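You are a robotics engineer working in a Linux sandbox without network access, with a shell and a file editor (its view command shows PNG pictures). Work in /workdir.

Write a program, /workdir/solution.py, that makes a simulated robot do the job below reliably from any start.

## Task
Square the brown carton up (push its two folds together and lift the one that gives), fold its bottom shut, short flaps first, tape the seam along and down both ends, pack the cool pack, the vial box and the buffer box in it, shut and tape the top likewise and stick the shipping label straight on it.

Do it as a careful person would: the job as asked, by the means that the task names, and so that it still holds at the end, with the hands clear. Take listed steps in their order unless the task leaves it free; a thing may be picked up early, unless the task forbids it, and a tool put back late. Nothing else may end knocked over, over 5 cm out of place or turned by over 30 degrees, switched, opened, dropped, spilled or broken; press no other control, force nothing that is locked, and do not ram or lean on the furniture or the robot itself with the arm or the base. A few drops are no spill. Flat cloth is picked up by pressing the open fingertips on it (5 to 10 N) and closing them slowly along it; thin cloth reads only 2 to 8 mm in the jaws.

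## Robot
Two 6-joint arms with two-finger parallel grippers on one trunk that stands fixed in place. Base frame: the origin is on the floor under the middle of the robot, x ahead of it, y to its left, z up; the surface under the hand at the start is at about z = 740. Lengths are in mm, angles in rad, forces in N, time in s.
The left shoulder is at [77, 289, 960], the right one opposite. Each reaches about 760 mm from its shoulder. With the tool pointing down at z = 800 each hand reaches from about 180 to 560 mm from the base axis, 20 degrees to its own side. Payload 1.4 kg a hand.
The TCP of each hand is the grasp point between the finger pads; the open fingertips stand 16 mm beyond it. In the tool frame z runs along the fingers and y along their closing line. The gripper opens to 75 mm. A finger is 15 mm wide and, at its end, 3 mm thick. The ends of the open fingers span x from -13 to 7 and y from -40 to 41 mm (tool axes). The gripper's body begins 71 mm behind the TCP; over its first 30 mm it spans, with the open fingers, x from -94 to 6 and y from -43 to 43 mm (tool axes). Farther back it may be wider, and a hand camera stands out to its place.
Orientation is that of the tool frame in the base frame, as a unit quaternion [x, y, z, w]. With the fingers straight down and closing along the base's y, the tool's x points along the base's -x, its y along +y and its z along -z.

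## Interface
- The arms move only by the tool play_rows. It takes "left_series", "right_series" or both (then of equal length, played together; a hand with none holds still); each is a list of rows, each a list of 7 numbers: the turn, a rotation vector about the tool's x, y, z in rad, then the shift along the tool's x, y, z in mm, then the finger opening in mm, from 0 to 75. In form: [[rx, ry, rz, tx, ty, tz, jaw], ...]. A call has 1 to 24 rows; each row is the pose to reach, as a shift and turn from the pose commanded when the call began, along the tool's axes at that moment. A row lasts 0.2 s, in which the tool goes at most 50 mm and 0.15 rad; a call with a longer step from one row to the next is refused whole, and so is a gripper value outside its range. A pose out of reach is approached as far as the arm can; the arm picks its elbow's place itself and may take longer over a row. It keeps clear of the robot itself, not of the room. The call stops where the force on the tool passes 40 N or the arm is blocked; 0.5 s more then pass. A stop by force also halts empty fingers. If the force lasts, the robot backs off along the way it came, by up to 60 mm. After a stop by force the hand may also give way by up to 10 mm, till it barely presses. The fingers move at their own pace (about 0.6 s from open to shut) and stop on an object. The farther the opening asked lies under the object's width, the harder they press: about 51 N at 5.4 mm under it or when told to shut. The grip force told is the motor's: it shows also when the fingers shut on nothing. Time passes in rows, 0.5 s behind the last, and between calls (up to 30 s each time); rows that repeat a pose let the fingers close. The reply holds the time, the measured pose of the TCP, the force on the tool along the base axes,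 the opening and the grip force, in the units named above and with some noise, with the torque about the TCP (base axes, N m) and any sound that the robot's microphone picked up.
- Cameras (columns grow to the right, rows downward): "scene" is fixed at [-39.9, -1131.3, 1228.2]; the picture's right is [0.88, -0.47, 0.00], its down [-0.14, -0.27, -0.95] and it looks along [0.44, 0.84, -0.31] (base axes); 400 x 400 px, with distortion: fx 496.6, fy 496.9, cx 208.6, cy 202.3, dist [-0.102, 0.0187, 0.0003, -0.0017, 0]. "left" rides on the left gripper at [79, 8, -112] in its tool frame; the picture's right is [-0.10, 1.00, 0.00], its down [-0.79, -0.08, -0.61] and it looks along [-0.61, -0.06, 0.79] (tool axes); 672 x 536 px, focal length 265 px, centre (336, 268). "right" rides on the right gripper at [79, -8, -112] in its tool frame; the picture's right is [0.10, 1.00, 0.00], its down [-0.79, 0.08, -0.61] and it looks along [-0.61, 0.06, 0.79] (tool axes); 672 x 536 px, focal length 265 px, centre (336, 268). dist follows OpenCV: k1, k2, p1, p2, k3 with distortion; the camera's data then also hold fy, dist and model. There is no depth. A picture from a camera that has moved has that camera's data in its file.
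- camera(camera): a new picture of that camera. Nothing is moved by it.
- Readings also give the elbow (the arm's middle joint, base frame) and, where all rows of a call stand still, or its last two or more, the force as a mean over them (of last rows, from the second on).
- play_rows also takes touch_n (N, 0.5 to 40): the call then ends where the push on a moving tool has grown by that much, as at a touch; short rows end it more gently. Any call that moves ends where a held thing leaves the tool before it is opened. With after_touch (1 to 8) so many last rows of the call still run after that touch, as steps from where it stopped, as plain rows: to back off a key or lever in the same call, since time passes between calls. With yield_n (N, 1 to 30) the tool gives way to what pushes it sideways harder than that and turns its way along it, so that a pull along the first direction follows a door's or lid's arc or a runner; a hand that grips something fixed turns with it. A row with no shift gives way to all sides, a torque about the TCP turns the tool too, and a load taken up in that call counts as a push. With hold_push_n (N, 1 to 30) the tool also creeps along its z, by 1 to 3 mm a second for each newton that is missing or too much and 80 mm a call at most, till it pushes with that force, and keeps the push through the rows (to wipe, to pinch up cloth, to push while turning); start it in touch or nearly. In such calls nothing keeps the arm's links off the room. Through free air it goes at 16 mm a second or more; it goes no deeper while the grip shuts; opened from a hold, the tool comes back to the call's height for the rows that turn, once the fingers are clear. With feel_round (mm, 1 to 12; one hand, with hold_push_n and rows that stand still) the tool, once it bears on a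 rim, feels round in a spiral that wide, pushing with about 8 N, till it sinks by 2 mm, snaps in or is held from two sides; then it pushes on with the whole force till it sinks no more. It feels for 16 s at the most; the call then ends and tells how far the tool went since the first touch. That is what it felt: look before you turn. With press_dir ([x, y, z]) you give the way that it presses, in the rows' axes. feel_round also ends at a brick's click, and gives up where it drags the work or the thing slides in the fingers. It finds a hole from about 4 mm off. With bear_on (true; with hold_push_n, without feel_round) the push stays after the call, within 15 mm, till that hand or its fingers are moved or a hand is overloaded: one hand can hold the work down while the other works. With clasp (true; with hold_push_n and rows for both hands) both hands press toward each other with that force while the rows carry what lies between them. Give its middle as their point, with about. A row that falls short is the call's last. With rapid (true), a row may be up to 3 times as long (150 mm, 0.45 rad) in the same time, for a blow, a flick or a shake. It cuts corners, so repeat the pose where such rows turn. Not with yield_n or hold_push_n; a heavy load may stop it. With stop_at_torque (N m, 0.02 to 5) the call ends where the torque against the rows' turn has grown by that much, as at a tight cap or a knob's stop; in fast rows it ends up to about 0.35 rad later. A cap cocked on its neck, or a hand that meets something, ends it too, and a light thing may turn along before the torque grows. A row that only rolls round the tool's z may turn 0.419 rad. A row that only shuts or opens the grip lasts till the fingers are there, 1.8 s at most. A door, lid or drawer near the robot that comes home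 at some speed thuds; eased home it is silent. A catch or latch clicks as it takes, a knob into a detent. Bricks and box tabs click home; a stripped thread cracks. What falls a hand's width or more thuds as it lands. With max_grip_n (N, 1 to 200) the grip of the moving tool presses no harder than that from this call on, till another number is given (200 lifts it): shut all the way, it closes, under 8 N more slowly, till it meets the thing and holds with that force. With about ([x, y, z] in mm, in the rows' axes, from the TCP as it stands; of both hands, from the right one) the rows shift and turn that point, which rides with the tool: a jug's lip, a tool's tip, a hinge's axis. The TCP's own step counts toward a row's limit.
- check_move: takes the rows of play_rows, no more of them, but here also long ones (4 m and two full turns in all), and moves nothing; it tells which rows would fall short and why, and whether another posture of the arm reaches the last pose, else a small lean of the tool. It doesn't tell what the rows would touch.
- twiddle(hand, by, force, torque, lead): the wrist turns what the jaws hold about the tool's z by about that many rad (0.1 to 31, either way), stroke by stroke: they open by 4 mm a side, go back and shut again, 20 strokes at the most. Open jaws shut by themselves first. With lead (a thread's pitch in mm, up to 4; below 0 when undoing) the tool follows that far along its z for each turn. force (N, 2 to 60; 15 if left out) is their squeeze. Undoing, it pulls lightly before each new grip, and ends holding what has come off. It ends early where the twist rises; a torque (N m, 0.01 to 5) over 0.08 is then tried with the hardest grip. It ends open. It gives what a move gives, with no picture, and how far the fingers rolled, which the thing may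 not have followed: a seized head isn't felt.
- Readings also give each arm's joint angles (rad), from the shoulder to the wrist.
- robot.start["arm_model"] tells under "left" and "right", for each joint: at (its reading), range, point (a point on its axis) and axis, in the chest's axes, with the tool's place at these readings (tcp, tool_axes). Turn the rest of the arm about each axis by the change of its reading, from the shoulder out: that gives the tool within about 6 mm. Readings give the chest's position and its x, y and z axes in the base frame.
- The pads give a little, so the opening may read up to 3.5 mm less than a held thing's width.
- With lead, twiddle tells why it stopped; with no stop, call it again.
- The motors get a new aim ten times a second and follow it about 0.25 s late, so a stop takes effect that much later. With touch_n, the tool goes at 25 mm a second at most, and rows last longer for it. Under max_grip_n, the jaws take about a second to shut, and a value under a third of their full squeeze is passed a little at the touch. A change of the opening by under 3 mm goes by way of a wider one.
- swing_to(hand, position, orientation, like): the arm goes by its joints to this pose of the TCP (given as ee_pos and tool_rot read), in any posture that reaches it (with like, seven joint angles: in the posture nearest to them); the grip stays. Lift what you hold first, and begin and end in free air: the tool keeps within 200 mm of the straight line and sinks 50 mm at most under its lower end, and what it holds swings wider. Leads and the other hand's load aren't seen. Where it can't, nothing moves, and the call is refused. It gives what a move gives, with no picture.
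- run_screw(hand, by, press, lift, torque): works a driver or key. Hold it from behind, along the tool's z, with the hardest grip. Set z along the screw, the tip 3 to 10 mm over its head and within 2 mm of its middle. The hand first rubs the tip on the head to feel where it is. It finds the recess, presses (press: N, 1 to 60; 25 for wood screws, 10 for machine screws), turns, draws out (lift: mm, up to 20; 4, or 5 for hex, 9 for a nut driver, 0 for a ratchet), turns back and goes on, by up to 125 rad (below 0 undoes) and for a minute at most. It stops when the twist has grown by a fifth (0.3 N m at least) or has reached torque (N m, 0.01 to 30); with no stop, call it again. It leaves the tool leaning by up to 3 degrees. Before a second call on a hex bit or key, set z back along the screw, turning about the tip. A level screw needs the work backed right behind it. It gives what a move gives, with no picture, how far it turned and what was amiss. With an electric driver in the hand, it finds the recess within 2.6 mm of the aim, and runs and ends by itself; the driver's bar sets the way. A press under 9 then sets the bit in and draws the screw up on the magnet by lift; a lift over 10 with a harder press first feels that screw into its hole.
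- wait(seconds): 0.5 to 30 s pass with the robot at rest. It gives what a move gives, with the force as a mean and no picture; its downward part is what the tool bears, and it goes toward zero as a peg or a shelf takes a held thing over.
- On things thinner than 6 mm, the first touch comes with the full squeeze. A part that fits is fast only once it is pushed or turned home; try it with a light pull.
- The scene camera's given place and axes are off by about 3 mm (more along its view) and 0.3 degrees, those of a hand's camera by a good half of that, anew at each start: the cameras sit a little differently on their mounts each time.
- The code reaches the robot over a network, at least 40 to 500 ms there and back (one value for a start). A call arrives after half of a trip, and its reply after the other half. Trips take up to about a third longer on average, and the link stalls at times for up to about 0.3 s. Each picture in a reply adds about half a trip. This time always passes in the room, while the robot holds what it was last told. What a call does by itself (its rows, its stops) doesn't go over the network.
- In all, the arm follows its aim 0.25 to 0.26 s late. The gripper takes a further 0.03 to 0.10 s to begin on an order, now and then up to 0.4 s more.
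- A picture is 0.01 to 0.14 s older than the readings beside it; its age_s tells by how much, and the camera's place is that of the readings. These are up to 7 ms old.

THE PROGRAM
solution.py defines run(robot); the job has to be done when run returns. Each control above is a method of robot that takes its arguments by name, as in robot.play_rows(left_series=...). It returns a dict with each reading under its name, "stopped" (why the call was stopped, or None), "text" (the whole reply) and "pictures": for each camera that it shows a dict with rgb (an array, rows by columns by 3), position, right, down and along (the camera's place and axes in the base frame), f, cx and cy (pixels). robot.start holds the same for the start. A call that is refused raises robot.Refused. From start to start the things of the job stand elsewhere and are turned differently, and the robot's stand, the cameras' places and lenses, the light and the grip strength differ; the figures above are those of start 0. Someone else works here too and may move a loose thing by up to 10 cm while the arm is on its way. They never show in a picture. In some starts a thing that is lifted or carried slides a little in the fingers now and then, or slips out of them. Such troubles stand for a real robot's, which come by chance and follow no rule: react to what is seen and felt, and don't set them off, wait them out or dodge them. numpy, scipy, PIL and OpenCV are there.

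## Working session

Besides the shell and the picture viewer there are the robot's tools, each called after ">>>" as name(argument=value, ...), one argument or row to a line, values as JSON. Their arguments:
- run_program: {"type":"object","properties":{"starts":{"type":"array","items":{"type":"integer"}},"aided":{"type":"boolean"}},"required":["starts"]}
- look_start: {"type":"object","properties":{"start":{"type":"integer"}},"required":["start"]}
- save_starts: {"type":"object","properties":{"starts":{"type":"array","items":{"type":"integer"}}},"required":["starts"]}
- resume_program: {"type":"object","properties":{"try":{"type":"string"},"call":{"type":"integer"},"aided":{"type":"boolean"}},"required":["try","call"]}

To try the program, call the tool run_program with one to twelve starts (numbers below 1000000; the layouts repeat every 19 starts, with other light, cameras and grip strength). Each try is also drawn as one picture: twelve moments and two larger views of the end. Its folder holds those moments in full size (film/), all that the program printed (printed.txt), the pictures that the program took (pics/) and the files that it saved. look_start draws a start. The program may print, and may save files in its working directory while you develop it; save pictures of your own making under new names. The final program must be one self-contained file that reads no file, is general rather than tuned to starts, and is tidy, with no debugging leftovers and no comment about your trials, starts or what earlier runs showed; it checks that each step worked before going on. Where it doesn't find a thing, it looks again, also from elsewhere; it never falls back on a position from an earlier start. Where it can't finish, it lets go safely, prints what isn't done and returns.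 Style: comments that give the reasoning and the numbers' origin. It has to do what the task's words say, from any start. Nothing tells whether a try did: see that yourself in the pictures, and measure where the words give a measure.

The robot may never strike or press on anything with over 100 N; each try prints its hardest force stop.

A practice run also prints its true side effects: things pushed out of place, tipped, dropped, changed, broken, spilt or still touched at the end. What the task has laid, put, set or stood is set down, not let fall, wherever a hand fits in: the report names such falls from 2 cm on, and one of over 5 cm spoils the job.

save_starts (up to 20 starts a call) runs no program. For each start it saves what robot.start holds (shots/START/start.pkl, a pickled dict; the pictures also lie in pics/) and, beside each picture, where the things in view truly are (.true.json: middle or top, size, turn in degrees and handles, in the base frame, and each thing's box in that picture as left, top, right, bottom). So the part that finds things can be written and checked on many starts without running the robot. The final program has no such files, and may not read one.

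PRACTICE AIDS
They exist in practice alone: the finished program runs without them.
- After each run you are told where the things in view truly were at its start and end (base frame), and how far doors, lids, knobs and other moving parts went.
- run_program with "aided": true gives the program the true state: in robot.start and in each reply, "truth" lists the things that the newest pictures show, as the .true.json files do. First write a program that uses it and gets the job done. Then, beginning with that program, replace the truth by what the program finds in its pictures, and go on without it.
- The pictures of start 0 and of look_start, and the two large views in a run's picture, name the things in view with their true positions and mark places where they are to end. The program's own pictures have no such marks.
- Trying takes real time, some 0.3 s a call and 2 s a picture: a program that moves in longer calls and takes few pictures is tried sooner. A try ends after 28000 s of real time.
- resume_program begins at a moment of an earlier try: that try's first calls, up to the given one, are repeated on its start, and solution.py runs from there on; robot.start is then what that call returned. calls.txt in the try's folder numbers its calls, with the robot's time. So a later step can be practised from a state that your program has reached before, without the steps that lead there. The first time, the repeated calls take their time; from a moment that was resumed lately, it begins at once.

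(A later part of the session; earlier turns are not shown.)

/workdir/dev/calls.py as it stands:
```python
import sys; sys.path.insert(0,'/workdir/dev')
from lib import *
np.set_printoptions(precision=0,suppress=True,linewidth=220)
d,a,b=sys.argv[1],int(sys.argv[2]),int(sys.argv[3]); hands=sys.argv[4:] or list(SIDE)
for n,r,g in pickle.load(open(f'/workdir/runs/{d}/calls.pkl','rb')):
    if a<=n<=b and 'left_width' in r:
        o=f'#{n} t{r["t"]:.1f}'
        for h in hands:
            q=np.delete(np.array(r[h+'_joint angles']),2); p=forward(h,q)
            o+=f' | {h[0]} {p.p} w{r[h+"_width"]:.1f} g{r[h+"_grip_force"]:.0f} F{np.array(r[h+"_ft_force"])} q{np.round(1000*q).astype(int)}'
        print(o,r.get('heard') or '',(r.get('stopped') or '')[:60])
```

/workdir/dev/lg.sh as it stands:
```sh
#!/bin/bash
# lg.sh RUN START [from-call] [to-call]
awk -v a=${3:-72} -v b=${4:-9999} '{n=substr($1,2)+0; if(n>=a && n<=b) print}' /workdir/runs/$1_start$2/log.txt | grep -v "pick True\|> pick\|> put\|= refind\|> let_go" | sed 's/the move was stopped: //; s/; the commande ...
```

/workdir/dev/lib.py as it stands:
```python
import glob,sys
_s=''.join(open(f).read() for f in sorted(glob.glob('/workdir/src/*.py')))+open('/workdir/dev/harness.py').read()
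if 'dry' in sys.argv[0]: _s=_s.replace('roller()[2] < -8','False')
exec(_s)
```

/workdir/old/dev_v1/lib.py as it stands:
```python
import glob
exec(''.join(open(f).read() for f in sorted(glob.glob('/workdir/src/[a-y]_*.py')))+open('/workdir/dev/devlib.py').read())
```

```bash
cd /workdir; cat tmp/t15.py; cat dev/rv.py; python3 tmp/t15.py 078_start7 460 473 carton | head -30
```

```text
exec(open('/workdir/dev/rv.py').read())
d=sys.argv[1]; V=rviews(d,int(sys.argv[2]),int(sys.argv[3]))
ims=[]
for v in V.values():
    im=v.rgb.copy(); cv2.putText(im,f'{v.n} {v.arm.hand}',(3,24),0,.8,(255,255,0),2); ims.append(cv2.resize(im,None,fx=.7,fy=.7))
    for k,t in v.truth.items():
        if len(sys.argv)>4 and sys.argv[4] in k: print(v.n,k,{a:b for a,b in t.items() if a not in('name','box')})
save(ims,3)
exec(open('/workdir/dev/data.py').read())
def rviews(d,a=0,b=99999):
    """views of a run by call number"""
    S=pickle.load(open(f'/workdir/runs/{d}/views.pkl','rb'))
    files=[f for f in sorted(glob.glob(f'/workdir/runs/{d}/pics/*.png'),key=lambda f:int(os.path.basename(f).split('_')[0])) if '/000_' not in f]
    files=files[len(files)-len(S):] if len(files)>=len(S) else None
    out={}
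    for s,f in zip(S,files):
        if a<=s['n']<=b:
            assert s['hand'] in f
            arm=Arm.__new__(Arm); arm.hand=s['hand']; arm.side=SIDE[arm.hand]; arm.errors=ArmErrors(arm.hand); arm.errors.x=s['x']; arm.white=s['white']
            v=View.__new__(View); v.arm=arm; v.rgb=np.array(Image.open(f).convert('RGB')); v.f=s['f']; v.q=s['q']; v.lean=s['lean']; v.weight=s['weight']; v.tones={}
            v.hidden=cv2.imdecode(s['hidden'],0)>0; v.update(); v.truth=s['truth']; v.things=pickle.loads(s['things']); v.n=s['n']; out[s['n']]=v
    return out
def true_box(T,stance):
    l,r=(vec(*T[f'brown carton {k} wall']['centre']) for k in('left','right')); d=l-r
    yaw=wrap(np.arctan2(d[1],d[0])-np.pi/2,np.pi); m=(l+r)/2
    return Box(Pose((*m[:2],TABLE),rz(yaw)),stance)
def rstate(d,n):
    S=[pickle.loads(s) for s in pickle.load(open(f'/workdir/runs/{d}/states.pkl','rb')).values()]
    s=min(S,key=lambda s:abs(s['n']-n)); b=Body.__new__(Body); b.arms=s['arms']; b.both=b.left,b.right=tuple(b.arms.values()); b.things=s['things']; b.heard=[]
    return b,s
def synth(b,arm,pose):
    v=View.__new__(View); v.arm=arm; v.f=265.; v.q=arm.joints(pose); v.lean=np.zeros(6); v.weight=arm.weight(v.q); v.update(); arm.width=75; v.hidden=v.robot_mask(b); return v
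def info(v,shape):
    solids=shape.solids(); blend,pixels,normals=outline(v,solids); count=len(shape.x)
    if not len(pixels): return np.zeros((count,count)),0
    points=blend@np.vstack(solids); local=(points-v.pose.p)@v.pose.R
    bp=np.c_[normals,-(normals*local[:,:2]).sum(axis=1)/local[:,2]]@v.pose.R.T*v.f/local[:,2:]
    S=np.c_[(bp*(blend@shape.slopes())).sum(axis=2).T,np.cross(bp,points-v.pose.p)/1000,-bp]
    B=S.T@S*0.1
    sh=np.linalg.solve(B[count:,count:]+np.diag([1/36]*3+[1/4]*3),B[count:,:count]).T
    return B[:count,:count]-sh@B[count:,:count],len(pixels)
463 brown carton {'centre': [368.0, 5.0, 792.0], 'size': [220.0, 101.0, 4.0], 'yaw': 90.0, 'tilt': 90, 'foot_top_z': [742.0, 843.0]}
463 brown carton inside {'top': [444.0, 6.0, 748.0], 'size': [208.0, 138.0], 'yaw': 90.0}
463 brown carton back bottom flap {'centre': [483.0, 11.0, 742.0], 'handles': [[453.0, 47.0, 742.0]], 'moves': 'turns', 'axis': [-0.01, 1.0, 0.0], 'pivot': [521.0, 12.0, 742.0], 'now': 90.1, 'shut_open': [90.0, 0.0]}
463 brown carton left bottom flap {'centre': [443.0, -65.0, 746.0], 'handles': [[466.0, -34.0, 746.0]], 'moves': 'turns', 'axis': [1.0, 0.04, 0.0], 'pivot': [445.0, -103.0, 746.0], 'now': 90.0, 'shut_open': [90.0, 0.0]}
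463 brown carton back wall {'centre': [521.0, 12.0, 792.0], 'moves': 'turns', 'axis': [0.0, 0.0, -1.0], 'pivot': [519.0, 122.0, 792.0], 'now': 92.1, 'shut_open': [90.0, 0.0]}
463 brown carton front bottom flap {'centre': [406.0, 6.0, 742.0], 'handles': [[436.0, -30.0, 742.0]], 'moves': 'turns', 'axis': [0.01, -1.0, 0.0], 'pivot': [368.0, 5.0, 742.0], 'now': 90.3, 'shut_open': [90.0, 0.0]}
463 brown carton left wall {'centre': [445.0, -103.0, 792.0], 'moves': 'turns', 'axis': [0.0, 0.0, -1.0], 'pivot': [520.0, -98.0, 792.0], 'now': 87.9, 'shut_open': [90.0, 0.0]}
463 brown carton back top flap {'centre': [522.0, 12.0, 881.0], 'handles': [[522.0, 12.0, 911.0]], 'moves': 'turns', 'axis': [0.01, -1.0, 0.0], 'pivot': [521.0, 12.0, 843.0], 'now': -1.0, 'shut_open': [90.0, 0.0]}
463 brown carton left top flap {'centre': [445.0, -103.0, 877.0], 'handles': [[445.0, -103.0, 907.0]], 'moves': 'turns', 'axis': [-1.0, -0.04, 0.0], 'pivot': [445.0, -103.0, 839.0], 'now': 0.0, 'shut_open': [90.0, 0.0]}
463 brown carton front top flap {'centre': [368.0, 5.0, 881.0], 'handles': [[368.0, 5.0, 911.0]], 'moves': 'turns', 'axis': [-0.01, 1.0, 0.0], 'pivot': [368.0, 5.0, 843.0], 'now': 0.6, 'shut_open': [90.0, 0.0]}
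463 brown carton right wall {'centre': [444.0, 120.0, 792.0], 'moves': 'turns', 'axis': [0.0, 0.0, -1.0], 'pivot': [369.0, 115.0, 792.0], 'now': 87.9, 'shut_open': [90.0, 0.0]}
463 brown carton right top flap {'centre': [444.0, 120.0, 877.0], 'handles': [[444.0, 120.0, 907.0]], 'moves': 'turns', 'axis': [1.0, 0.04, 0.0], 'pivot': [444.0, 120.0, 839.0], 'now': -0.0, 'shut_open': [90.0, 0.0]}
464 brown carton {'centre': [368.0, 5.0, 792.0], 'size': [220.0, 101.0, 4.0], 'yaw': 90.0, 'tilt': 90, 'foot_top_z': [742.0, 843.0]}
464 brown carton inside {'top': [444.0, 6.0, 748.0], 'size': [208.0, 138.0], 'yaw': 90.0}
464 brown carton left bottom flap {'centre': [443.0, -65.0, 746.0], 'handles': [[466.0, -34.0, 746.0]], 'moves': 'turns', 'axis': [1.0, 0.04, 0.0], 'pivot': [445.0, -103.0, 746.0], 'now': 90.0, 'shut_open': [90.0, 0.0]}
464 brown carton back wall {'centre': [521.0, 12.0, 792.0], 'moves': 'turns', 'axis': [0.0, 0.0, -1.0], 'pivot': [519.0, 122.0, 792.0], 'now': 92.1, 'shut_open': [90.0, 0.0]}
464 brown carton front bottom flap {'centre': [406.0, 6.0, 742.0], 'handles': [[436.0, -30.0, 742.0]], 'moves': 'turns', 'axis': [0.01, -1.0, 0.0], 'pivot': [368.0, 5.0, 742.0], 'now': 90.3, 'shut_open': [90.0, 0.0]}
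464 brown carton left wall {'centre': [445.0, -103.0, 792.0], 'moves': 'turns', 'axis': [0.0, 0.0, -1.0], 'pivot': [520.0, -98.0, 792.0], 'now': 87.9, 'shut_open': [90.0, 0.0]}
464 brown carton back top flap {'centre': [522.0, 12.0, 881.0], 'handles': [[522.0, 12.0, 911.0]], 'moves': 'turns', 'axis': [0.01, -1.0, 0.0], 'pivot': [521.0, 12.0, 843.0], 'now': -1.0, 'shut_open': [90.0, 0.0]}
464 brown carton left top flap {'centre': [445.0, -103.0, 877.0], 'handles': [[445.0, -103.0, 907.0]], 'moves': 'turns', 'axis': [-1.0, -0.04, 0.0], 'pivot': [445.0, -103.0, 839.0], 'now': 0.0, 'shut_open': [90.0, 0.0]}
464 brown carton front top flap {'centre': [368.0, 5.0, 881.0], 'handles': [[368.0, 5.0, 911.0]], 'moves': 'turns', 'axis': [-0.01, 1.0, 0.0], 'pivot': [368.0, 5.0, 843.0], 'now': 0.6, 'shut_open': [90.0, 0.0]}
464 brown carton right bottom flap {'centre': [445.0, 82.0, 746.0], 'handles': [[423.0, 51.0, 746.0]], 'moves': 'turns', 'axis': [-1.0, -0.04, 0.0], 'pivot': [444.0, 120.0, 746.0], 'now': 90.0, 'shut_open': [90.0, 0.0]}
464 brown carton right wall {'centre': [444.0, 120.0, 792.0], 'moves': 'turns', 'axis': [0.0, 0.0, -1.0], 'pivot': [369.0, 115.0, 792.0], 'now': 87.9, 'shut_open': [90.0, 0.0]}
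464 brown carton right top flap {'centre': [444.0, 120.0, 877.0], 'handles': [[444.0, 120.0, 907.0]], 'moves': 'turns', 'axis': [1.0, 0.04, 0.0], 'pivot': [444.0, 120.0, 839.0], 'now': -0.0, 'shut_open': [90.0, 0.0]}
466 brown carton {'centre': [368.0, 5.0, 792.0], 'size': [220.0, 101.0, 4.0], 'yaw': 90.0, 'tilt': 90, 'foot_top_z': [742.0, 843.0]}
466 brown carton inside {'top': [444.0, 6.0, 748.0], 'size': [208.0, 138.0], 'yaw': 90.0}
466 brown carton left bottom flap {'centre': [443.0, -65.0, 746.0], 'handles': [[466.0, -34.0, 746.0]], 'moves': 'turns', 'axis': [1.0, 0.04, 0.0], 'pivot': [445.0, -103.0, 746.0], 'now': 90.0, 'shut_open': [90.0, 0.0]}
466 brown carton back wall {'centre': [521.0, 12.0, 792.0], 'moves': 'turns', 'axis': [0.0, 0.0, -1.0], 'pivot': [519.0, 122.0, 792.0], 'now': 92.1, 'shut_open': [90.0, 0.0]}
466 brown carton front bottom flap {'centre': [406.0, 6.0, 742.0], 'handles': [[436.0, -30.0, 742.0]], 'moves': 'turns', 'axis': [0.01, -1.0, 0.0], 'pivot': [368.0, 5.0, 742.0], 'now': 90.3, 'shut_open': [90.0, 0.0]}
466 brown carton left wall {'centre': [445.0, -103.0, 792.0], 'moves': 'turns', 'axis': [0.0, 0.0, -1.0], 'pivot': [520.0, -98.0, 792.0], 'now': 87.9, 'shut_open': [90.0, 0.0]}Traceback (most recent call last):
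  File "/workdir/tmp/t15.py", line 7, in <module>
    if len(sys.argv)>4 and sys.argv[4] in k: print(v.n,k,{a:b for a,b in t.items() if a not in('name','box')})
                                             ~~~~~^^^^^^^^^^^^^^^^^^^^^^^^^^^^^^^^^^^^^^^^^^^^^^^^^^^^^^^^^^^^
BrokenPipeError: [Errno 32] Broken pipe
```

```bash
cd /workdir; python3 tmp/t15.py 078_start7 445 473 >/dev/null; python3 dev/calls.py 078_start7 452 461 left | cut -c1-220
```

```text
#453 t937.2 | l [334. 130. 881.] w74.5 g0 F[1. 2. 4.] q[   44   414  2845 -1136   667  1698]  
#454 t938.4 | l [337. 129. 885.] w74.5 g0 F[-2.  1. -1.] q[   47   393  2836 -1117   670  1691]  
#455 t939.6 | l [336. 129. 885.] w74.5 g0 F[1. 1. 2.] q[   49   396  2838 -1122   672  1689]  
#456 t940.8 | l [335. 130. 882.] w74.5 g0 F[1. 1. 3.] q[   47   407  2843 -1126   672  1693]  
#457 t943.0 | l [339. 123. 882.] w74.1 g0 F[-2. 16.  5.] q[   80   428  2843 -1189   714  1735]  
#458 t948.8 | l [400. 136. 870.] w74.4 g0 F[ 2. 13. -1.] q[   3  869 1616 1297  583 1550]  
#459 t951.9 | l [401. 150. 849.] w74.4 g0 F[-7. -3.  3.] q[ -38  949 1593 1316  590 1499]  
#460 t953.5 | l [402. 174. 908.] w74.4 g0 F[ 5.  1. -2.] q[-106  649 1773 1131  599 1410]  
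#461 t957.8 | l [339. 162. 952.] w74.4 g0 F[5. 0. 1.] q[ 119  278 1765 1105  859 -147]  
```

View /workdir/tmp/m.png

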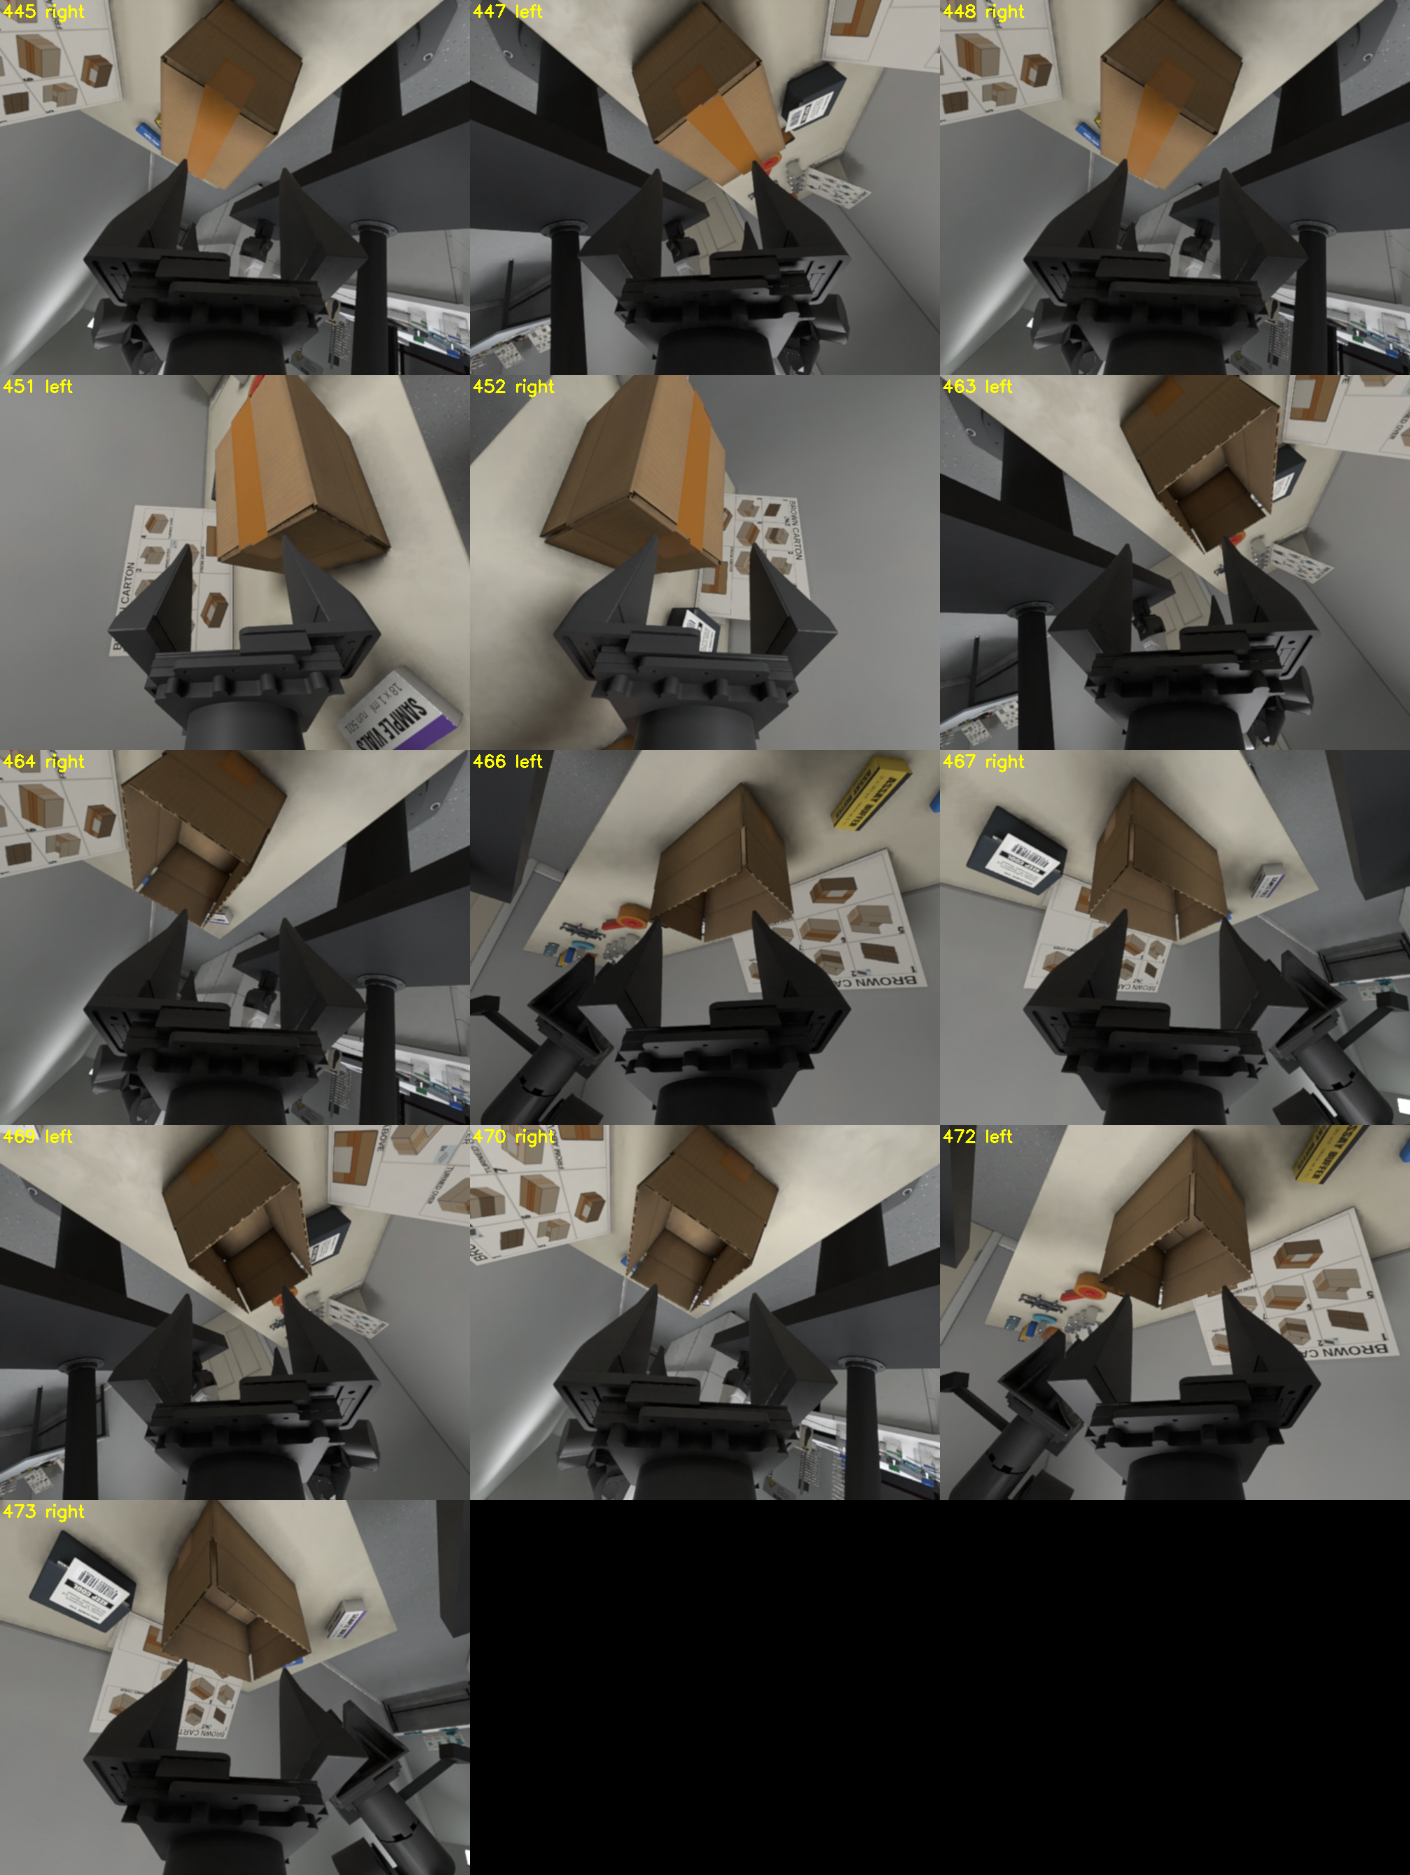

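```bash
cd /workdir; cat src/j_tape.py; sed -n 1,200p src/f_finding.py | grep -n "def " ; sed -n '/^def find_box/,/^def /p' src/f_finding.py
```

```text
# -------------------------------------------------------------------- taping

# Grips on the gun's handle. The wrist reaches the one for taping only once the gun lies turned
# to the left, so the other one carries it to such a station and home again.
CARRY, GRIP = Pose((-76, -18, 28), DOWN), Pose((-38, -18, 28), axes(-Z, X))
GUN_JAW = 60.0
ROLLER_RADIUS = 11.5
WALL = -(LONG + BOARD + ROLLER_RADIUS)      # the roller's middle while it touches the right end wall


def gun_frame(lid, y, z):
    """The gun upright in the seam's plane, leaning 5 degrees to the right, with its roller at y, z of the lid."""
    turn = rx(rad(5)) @ np.column_stack([-Z, -Y, -X])
    return lid @ Pose(vec(0, y, z) - turn @ Gun.ROLLER, turn)


def take_gun(body, *grips):
    """By the first of these grips that is in reach."""
    for _ in range(4):
        gun = body.things[Gun.name]
        grip = max(grips, key=lambda grip: min(body.right.room(gun.frame @ grip), 0.05))
        if isinstance(gun, Gun) and pick(body, Gun.name, body.right, grip, GUN_JAW):
            return
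    raise Failed('the tape gun cannot be taken')


def gauge_gun(body):
    """Measures by its hub how far the gun has slid in the fingers."""
    right, level = body.right, Pose((0, 0, TABLE))
    view, gun = snap_view(body, right), Gun(level)
    view.pose = level @ right.grasp.inv() @ right.errors.mount()
    gun.spread[:4] = 12, 1, 0.01, 8
    if fit(gun, [view], (60, 40, 24, 16, 10, 6, 4)).support > 0.4:
        right.hold(right.thing, right.grasp @ level.inv() @ gun.frame)
    check_hold(right)


def hold_down(body):
    """Lays the left hand's fingers across the seam of the shut carton."""
    left, B = body.left, hinge_frame(body.things['carton'])
    travel(body, {left: left.eased(flap_pose(left, B, 90, 48) + (0, 60, 15))}, 0)
    confirm(body, 'carton', left)
    body.move({left: [flap_pose(left, B, 90, off) for off in (33, 15)]}, 20)
    body.settle(left)
    body.press({left: (FLAP_POINT['left'], [(flap_pose(left, B, 90, off), -force * Z)
                                            for off, force in ((9, 0), (5, 1), (3, 4), (3, 10), (3, 16))])})


def tape_half(body):
    """With the left hand on the lid: rolls tape up the right end wall and along the seam to 30 mm
    beyond its middle, tears it off there and lays the gun down again."""
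    left, right = body.both
    lid, on_lid = body.things['carton'].lid, left.meant
    take_gun(body, GRIP)
    station = right.thing.frame

    def at(y, z):
        return right.carrying(gun_frame(lid, y, z))

    def roll(rows, held=False):
        plans = {right: (right.grasp @ Gun.ROLLER, [(at(y, z), lid.R @ (0, along, up)) for y, z, along, up in rows])}
        if held:    # 24 N on the lid keep the carton from sliding or tipping under the roller's 7.5 N
            plans[left] = FLAP_POINT['left'], [(on_lid, lid.R @ (0, -0.4 * row[2], -24)) for row in rows]
        body.press(plans)

    def on_top(ys):
        return [(y, ROLLER_RADIUS, 1, -8) for y in ys]

    def roller():
        return lid.inv() @ right.pose @ right.grasp @ Gun.ROLLER

    body.move({right: [right.eased(right.meant + 40 * Z), at(-260, 40)]}, 25)
    gauge_gun(body)
    body.move({right: [at(-165, -20), at(WALL - 14, -52)]}, 25)
    body.settle(right, within=2)
    roll([(WALL - off, -52, force, 0) for off, force in ((8, 0), (2, 0.5), (0, 3), (0, 7), (0, 7.5))]
         + [(WALL, z, 7.5, 1.5) for z in np.r_[np.linspace(-46, -12, 6), -12]], held=True)
    # The roller cannot climb over the edge under pressure, so it goes round that in the air, against
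    # the tape's pull of about 1 N. It lands well on the long flaps, which end 6 mm short of the wall.
    wall = np.clip(roller()[1], WALL - 3, WALL + 8)
    body.heard.clear()
    roll([(wall + y, z, along, 1) for y, z, along in ((0, -12, 3), (-3, -9, 0), (-5, 0, 0), (-5, 10, 0), (-4, 19, 0), (-2, 21, 0))], held=True)
    body.settle(right, within=3, tries=2)
    roll([(wall + y, z, 1, 0.5) for y, z in ((5, 21), (13, 21), (21, 20), (26, 18))], held=True)
    body.settle(right, within=3, tries=1)
    roll([(wall + 26, z, 1, -force) for z, force in ((14, 0), (ROLLER_RADIUS, 1), (ROLLER_RADIUS, 4), (ROLLER_RADIUS, 7))]
         + on_top([wall + 26]), held=True)
    if roller()[2] < -8 or 'snap' in str(body.heard):
        raise Failed('the roller has not come over the edge')
    roll(on_top(np.linspace(wall + 31, -45, 9)))
    body.press({left: (FLAP_POINT['left'], [(on_lid + up * Z, -force * Z) for up, force in ((0, 16), (0, 8), (2, 1), (10, 0), (28, 0))])})
    body.move({left: [left.eased(on_lid + (-18, 90, 62))]})
    roll(on_top(np.linspace(-39, 30, 12)))
    # Lifting the gun and taking it back draws the tape over the blade.
    roll([(30, z, 0, -force) for z, force in ((ROLLER_RADIUS, 4), (12, 0), (25, 0), (45, 0))])
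    body.move({right: [at(-140, 70), at(-260, 60), right.eased(right.carrying(station) + 110 * Z)]}, 25)
    put(body, right, station, GUN_JAW)


def tail_shows(wall, views):
    """How much redder the middle of an end wall is than its sides: bare card in the shade
    comes too near to the tape's own colour."""
    grid, contrasts = plane(wall, (-56, 8), (57, 36)), [0]
    for view in views:
        colours, seen = view.sample(view.rgb, grid)
        if seen.mean() > 0.9 and (wall.inv() @ view.pose.p)[2] > 40:
            redness = np.median(np.log((colours[..., 0] + 4.0) / (colours[..., 2] + 4.0)), axis=1)
            contrasts.append(np.median(redness[21:36]) - np.median(np.r_[redness[:10], redness[-10:]]))
    return max(contrasts)


def taped_halves(box, views):
    """For the left and the right half: whether tape lies on both sides of the seam all along it,
    and down the end wall. The tape is 48 mm wide."""
    halves = []
    for turn in (0, np.pi):
        lid = box.lid @ Pose(R=rz(turn))
        seam = vote(views, 'tape', plane(lid, (-14, 4), (14, 100))).reshape(2, 7, 4, 12).mean(axis=(1, 3))
        halves.append(seam.min() > 0.6 and tail_shows(lid @ Pose((0, LONG + BOARD, 0), rx(-np.pi / 2)), views) > 0.08)
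    return halves


def in_place(box, place):
    return abs(box.frame.yaw) < rad(7) and np.linalg.norm(box.frame.p - place) < 20


def align(body, place):
    """Brings the carton square to the robot and to its place, if it stands too far off."""
    for _ in range(4):
        box = body.things['carton']
        if in_place(box, place):
            return
        steer(body, place, -box.frame.yaw, *END_WALLS)
        measure(body, body.things['carton'])
    raise Failed('the carton cannot be brought to its place')


def seal(body, place, packed):
    """Shuts and tapes the upper end. The gun reaches the right end only, so the carton is turned
    round between the halves. Over an empty carton the short flaps are bent so far that they
    stay level; over a packed one they have to be held."""
    bent = False
    for _ in range(12):
        box, views = measure(body, body.things['carton'])
        left, right = taped_halves(box, views)
        if left or right:
            box.x[5:] = SHUT
        long_open = box.x[7:].max() < rad(25)
        if left and right:
            return
        if right and abs(box.frame.yaw) < rad(15) and np.linalg.norm(box.frame.p - place) < 35:
            steer(body, place, rad(120) - box.frame.yaw, *LONG_WALLS)
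        elif not in_place(box, place):
            steer(body, place, -box.frame.yaw, *END_WALLS)
        elif left:
            hold_down(body)
            tape_half(body)
        elif long_open and (not bent or box.x[5:7].min() < rad(25)):
            fold_short_flaps(body, 103 if packed else 152)
            bent = True
        else:
            fold_long_flaps(body, packed and long_open)
            tape_half(body)
    raise Failed('the tape does not hold')
5:def patches(mask, points, smallest):
13:def oblong(patch):
19:def closed(mask, cells):
23:def nearest(views, point, count):
25:    def merit(view):
32:def best_fit(guesses, views, least_support, **options):
37:def find_flat(views):
43:        def cover(yaw):
54:        def slit(frame):
64:def find_item(name, views, faces=1):
82:def find_gun(views):
94:def find_fallen_gun(views):
109:def find_label(views):
126:def find_box(views, stance, flaps):
135:def find_leaflet(views, pairs):
164:    def __init__(self, views, things):
180:    def distances(free):
183:    def cells(self, balls):
186:    def room_among(self, balls, height):
194:    def gaps(self, balls, room=None):
197:    def gap(self, balls):
def find_box(views, stance, flaps):
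    """The squared carton, from the patch that all views see as cardboard a little over the table."""
    grid = whole_table(40)
    mask = cv2.morphologyEx(np.uint8(vote(views, 'card', grid) > 0.8), cv2.MORPH_OPEN, np.ones((15, 15))) > 0
    guesses = [Box(Pose((*np.median(patch, axis=0), TABLE), rz(yaw)), stance, flaps)
               for patch in patches(mask, grid, 12000)[:2] for yaw in rad(np.arange(-75, 90, 30))]
    return best_fit(guesses, views, 0.5, reaches=(40, 30, 24, 16, 10, 6, 4, 3))


def find_leaflet(views, pairs):
```

```bash
cd /workdir; W=200 dev/lg.sh 078 13 230 480; python3 dev/calls.py 078_start13 305 310 right | cut -c1-250;  python3 dev/calls.py 078_start13 467 472 right | cut -c1-250
```

```text
#233 t479 gauge [-0.2 -0.3 0.4] (array([-2.6, 0.8, -2.1]), 91) 21.8
#235 t482 roller [ -0.8 -142.3 -49. ] > [ -0.3 -139.8 -52.2]
#236 t486 heard rip, rip, snap
#236 t486 STOPPED stopped in row 12 (right hand): the arm was blocked
#238 t488 FAILED stopped in row 12 (right hand): the arm was blocked play:437 < press:474 < roll:2120 < tape_half:2132 < seal:2219 < seal_bottom:2809
#256 t522 = measure (from 253) stilts [389.9 2.8] 1.8° s0.90 sk -1.1 fl [90. 90. 52. 58.] | err [-1.1 1.8 -0.7] -0.2° walls 89.0 b 88,89,52,53 t 0,0,0,2
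#256 t522 > recover_gun 
#256 t522 > search tape gun [ 440.5 -476.5 739.5] 
#260 t532 = search [ 441.8 -476.8] 71.0° s0.96 | err [-2.2 1.2] 0.0°
#260 t532 > search tape gun [ 441.8 -476.8 739.7] 
#264 t538 = search [ 441.9 -476.6] 71.0° s0.96 | err [-2.1 1.4] -0.0°
#268 t547 = measure (from 264) stilts [389.9 2.9] 1.8° s0.89 sk -1.1 fl [90. 90. 51. 57.] | err [-1.1 1.9 -1. ] -0.3° walls 89.0 b 88,89,52,53 t 0,0,0,2
#268 t547 = taped_halves False False
#268 t547 > fold_long_flaps False
#271 t554 confirm carton s0.93 [ 0.7 -1.7] s0.92 [ 0.7 -1.7] || err [-1.1 1.9 -1. ] -0.3
#290 t584 = measure (from 286) stilts [366.8 8.2] 0.6° s0.98 sk -1.0 fl [90. 90. 90. 90.] | err [-1.2 2.2 -0.9] -0.4° walls 88.1 b 90,90,88,90 t 0,0,0,4
#290 t584 > tape_half 
#298 t596 confirm tape gun s0.95 [0.2 0.3] s0.95 [0.2 0.3] || err [-3.4 0.7] 0.1°
#306 t610 gauge [-0.2 -0.1 0.7] (array([-2.5, 0.9, -1.4]), 91) 21.6
#308 t614 roller [ 2.2 -140.1 -47. ] > [ 0. -138.2 -51.3]
#309 t617 heard rip, rip, snap
#309 t617 STOPPED stopped in row 12 (right hand): the arm was blocked
#311 t619 FAILED stopped in row 12 (right hand): the arm was blocked play:437 < press:474 < roll:2120 < tape_half:2132 < seal:2219 < seal_bottom:2809
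#332 t659 = measure (from 326) stilts [361.3 7.8] -0.7° s0.84 sk -2.4 fl [90. 90. 49. 92.] | err [0.3 1.8 0.6] -0.2° walls 87.5 b 88,89,52,53 t 0,0,0,1
#332 t659 > recover_gun 
#332 t659 > search tape gun [ 440.6 -477.3 739.5] 
#336 t667 = search [ 442.9 -477.1] 72.1° s0.96 | err [-2.1 0.9] 0.1°
#336 t667 > search tape gun [ 442.9 -477.1 739.7] 
#340 t673 = search [ 443. -476.9] 72.2° s0.95 | err [-2. 1.1] 0.2°
#344 t682 = measure (from 340) stilts [359. 8.1] -0.7° s0.87 sk -2.8 fl [90. 90. 51. 58.] | err [-2. 2.1 0.1] -0.2° walls 87.5 b 88,89,52,53 t 0,0,0,1
#344 t682 = taped_halves False False
#344 t682 > steer [388. 0. 740.] 0.01306232090063997 [-25. 113.5 0. ] [0. 1. 0.]
#347 t689 confirm carton s0.79 [ 0.7 -0.8] s0.80 [ 0.7 -0.8] || err [-2. 2.1 0.1] -0.2
#355 t706 = measure (from 352) stilts [385.1 2.5] 1.3° s0.93 sk 2.4 fl [90. 90. 52. 58.] | err [-1.4 1.5 -0.1] 0.0° walls 92.4 b 88,89,52,53 t 0,0,-1,1
#355 t706 = taped_halves False False
#355 t706 > fold_long_flaps False
#358 t713 confirm carton s0.91 [0.3 0.1] s0.91 [ 0.3 -0. ] || err [-1.4 1.5 -0.1] 0.0°
#377 t743 = measure (from 373) stilts [363.1 11. ] -0.3° s0.80 sk 1.4 fl [90. 90. 90. 90.] | err [0.1 3.5 1.3] -0.3° walls 91.0 b 90,90,85,90 t 0,0,-1,3
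#377 t743 > tape_half 
#384 t754 confirm tape gun s0.93 [-0.1 0.4] s0.93 [-0.1 0.4] || err [-3.3 0.1] 0.3°
#392 t768 gauge [ 0.7 -0.2 0.4] (array([-3. , 1.2, -2. ]), 91) 21.9
#394 t772 roller [ 2.2 -138.1 -43.3] > [ 0.1 -141.2 -53.7]
#395 t775 heard rip
#397 t778 roller [ 5.8 -120.8 24.5] > [ 0.1 -125.6 20.3]
#399 t781 roller [ -4.6 -92.6 13.9] > [ -1.6 -95.1 22.4]
#400 t782 heard rip
#401 t785 heard rip
#404 t791 heard rip, rip, rip
#406 t797 heard snap
#420 t826 = measure (from 415) stilts [359.9 9.9] -0.8° s0.85 sk 0.1 fl [90. 90. 92. 89.] | err [-2.1 0.9 0.9] -0.2° walls 90.0 b 90,90,89,90 t 1,0,-1,1
#420 t826 = taped_halves False True
#420 t826 > steer [388. 0. 740.] 2.107558049352186 [78.5 38. 0. ] [1. 0. 0.]
#424 t834 confirm carton s0.72 [2.4 1.8] s0.70 [2.4 1.7] || err [-2.1 0.9 0.9] -0.2
#433 t856 = measure (from 430) stilts [378.7 -1.4] -39.0° s0.96 sk -0.9 fl [90. 90. 91. 91.] | err [-0.3 0.6 0.2] 0.2° walls 90.0 b 89,89,89,90 t 1,0,-1,0
#433 t856 = taped_halves False False
#433 t856 > steer [388. 0. 740.] 0.6804761281655374 [-25. 113.5 0. ] [0. 1. 0.]
#436 t862 confirm carton s0.87 [0.7 0.7] s0.86 [0.7 0.6] || err [-0.3 0.6 0.2] 0.2°
#445 t880 = measure (from 442) stilts [380.2 2. ] 3.9° s0.92 sk -0.1 fl [90. 90. 92. 90.] | err [-1.3 2.5 0.2] 0.0° walls 90.0 b 89,89,89,90 t 1,0,-1,0
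#445 t880 = taped_halves True False
#445 t880 > hold_down 
#447 t887 confirm carton s0.92 [ 1.9 -0.5] s0.92 [ 1.9 -0.5] || err [-1.3 2.5 0.2] 0.0°
#452 t894 > tape_half 
#460 t906 confirm tape gun s0.95 [-0.5 0.3] s0.95 [-0.5 0.3] || err [-3.2 -0.3] 1.0°
#468 t921 gauge [ 0.6 0.2 -0.2] (array([-2.9, 1.4, -1.7]), 91) 21.7
#470 t925 roller [ 2.5 -137.3 -44.6] > [ -0.2 -138.6 -51.6]
#471 t928 heard rip, snap
#471 t928 STOPPED stopped in row 12 (right hand): the arm was blocked
#473 t930 FAILED stopped in row 12 (right hand): the arm was blocked play:437 < press:474 < roll:2120 < tape_half:2132 < seal:2213 < seal_bottom:2809
#305 t610.2 | r [ 357. -306. 1174.] w21.6 g56 F[ 2. -3. -4.] q[ -58 -909 2429  -45 1520   72]  
#307 t612.6 | r [ 361. -181. 1072.] w21.6 g56 F[ 0. -3. -1.] q[ 702 -667 2744 -578 2269   89]  
#308 t613.7 | r [ 359. -180. 1067.] w21.6 g56 F[ 1. -2. -2.] q[ 716 -667 2765 -602 2281   89]  
#309 t617.3 | r [ 354. -173. 1089.] w21.6 g56 F[ 1. -1. -2.] q[ 778 -672 2608 -354 2360   77] rip, rip, snap stopped in row 12 (right hand): the arm was blocked; the com
#310 t618.2 | r [ 354. -171. 1089.] w21.6 g56 F[-1. -1. -1.] q[ 777 -672 2608 -354 2353   82]  
#467 t920.9 | r [ 389. -311. 1172.] w21.7 g56 F[ 2. -2. -3.] q[-136 -757 2400 -164 1381   61]  
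#469 t923.5 | r [ 383. -184. 1076.] w21.7 g56 F[ 2. -1. -1.] q[ 574 -609 2719 -620 2080   82]  
#470 t924.6 | r [ 380. -187. 1070.] w21.7 g56 F[ 2.  2. -2.] q[ 569 -616 2751 -649 2075   77]  
#471 t928.2 | r [ 376. -179. 1085.] w21.7 g56 F[ 1. -2. -2.] q[ 628 -635 2611 -396 2145   75] rip, snap stopped in row 12 (right hand): the arm was blocked; the com
#472 t929.1 | r [ 376. -177. 1085.] w21.7 g56 F[-1. -1. -0.] q[ 628 -634 2611 -396 2136   84]  
```

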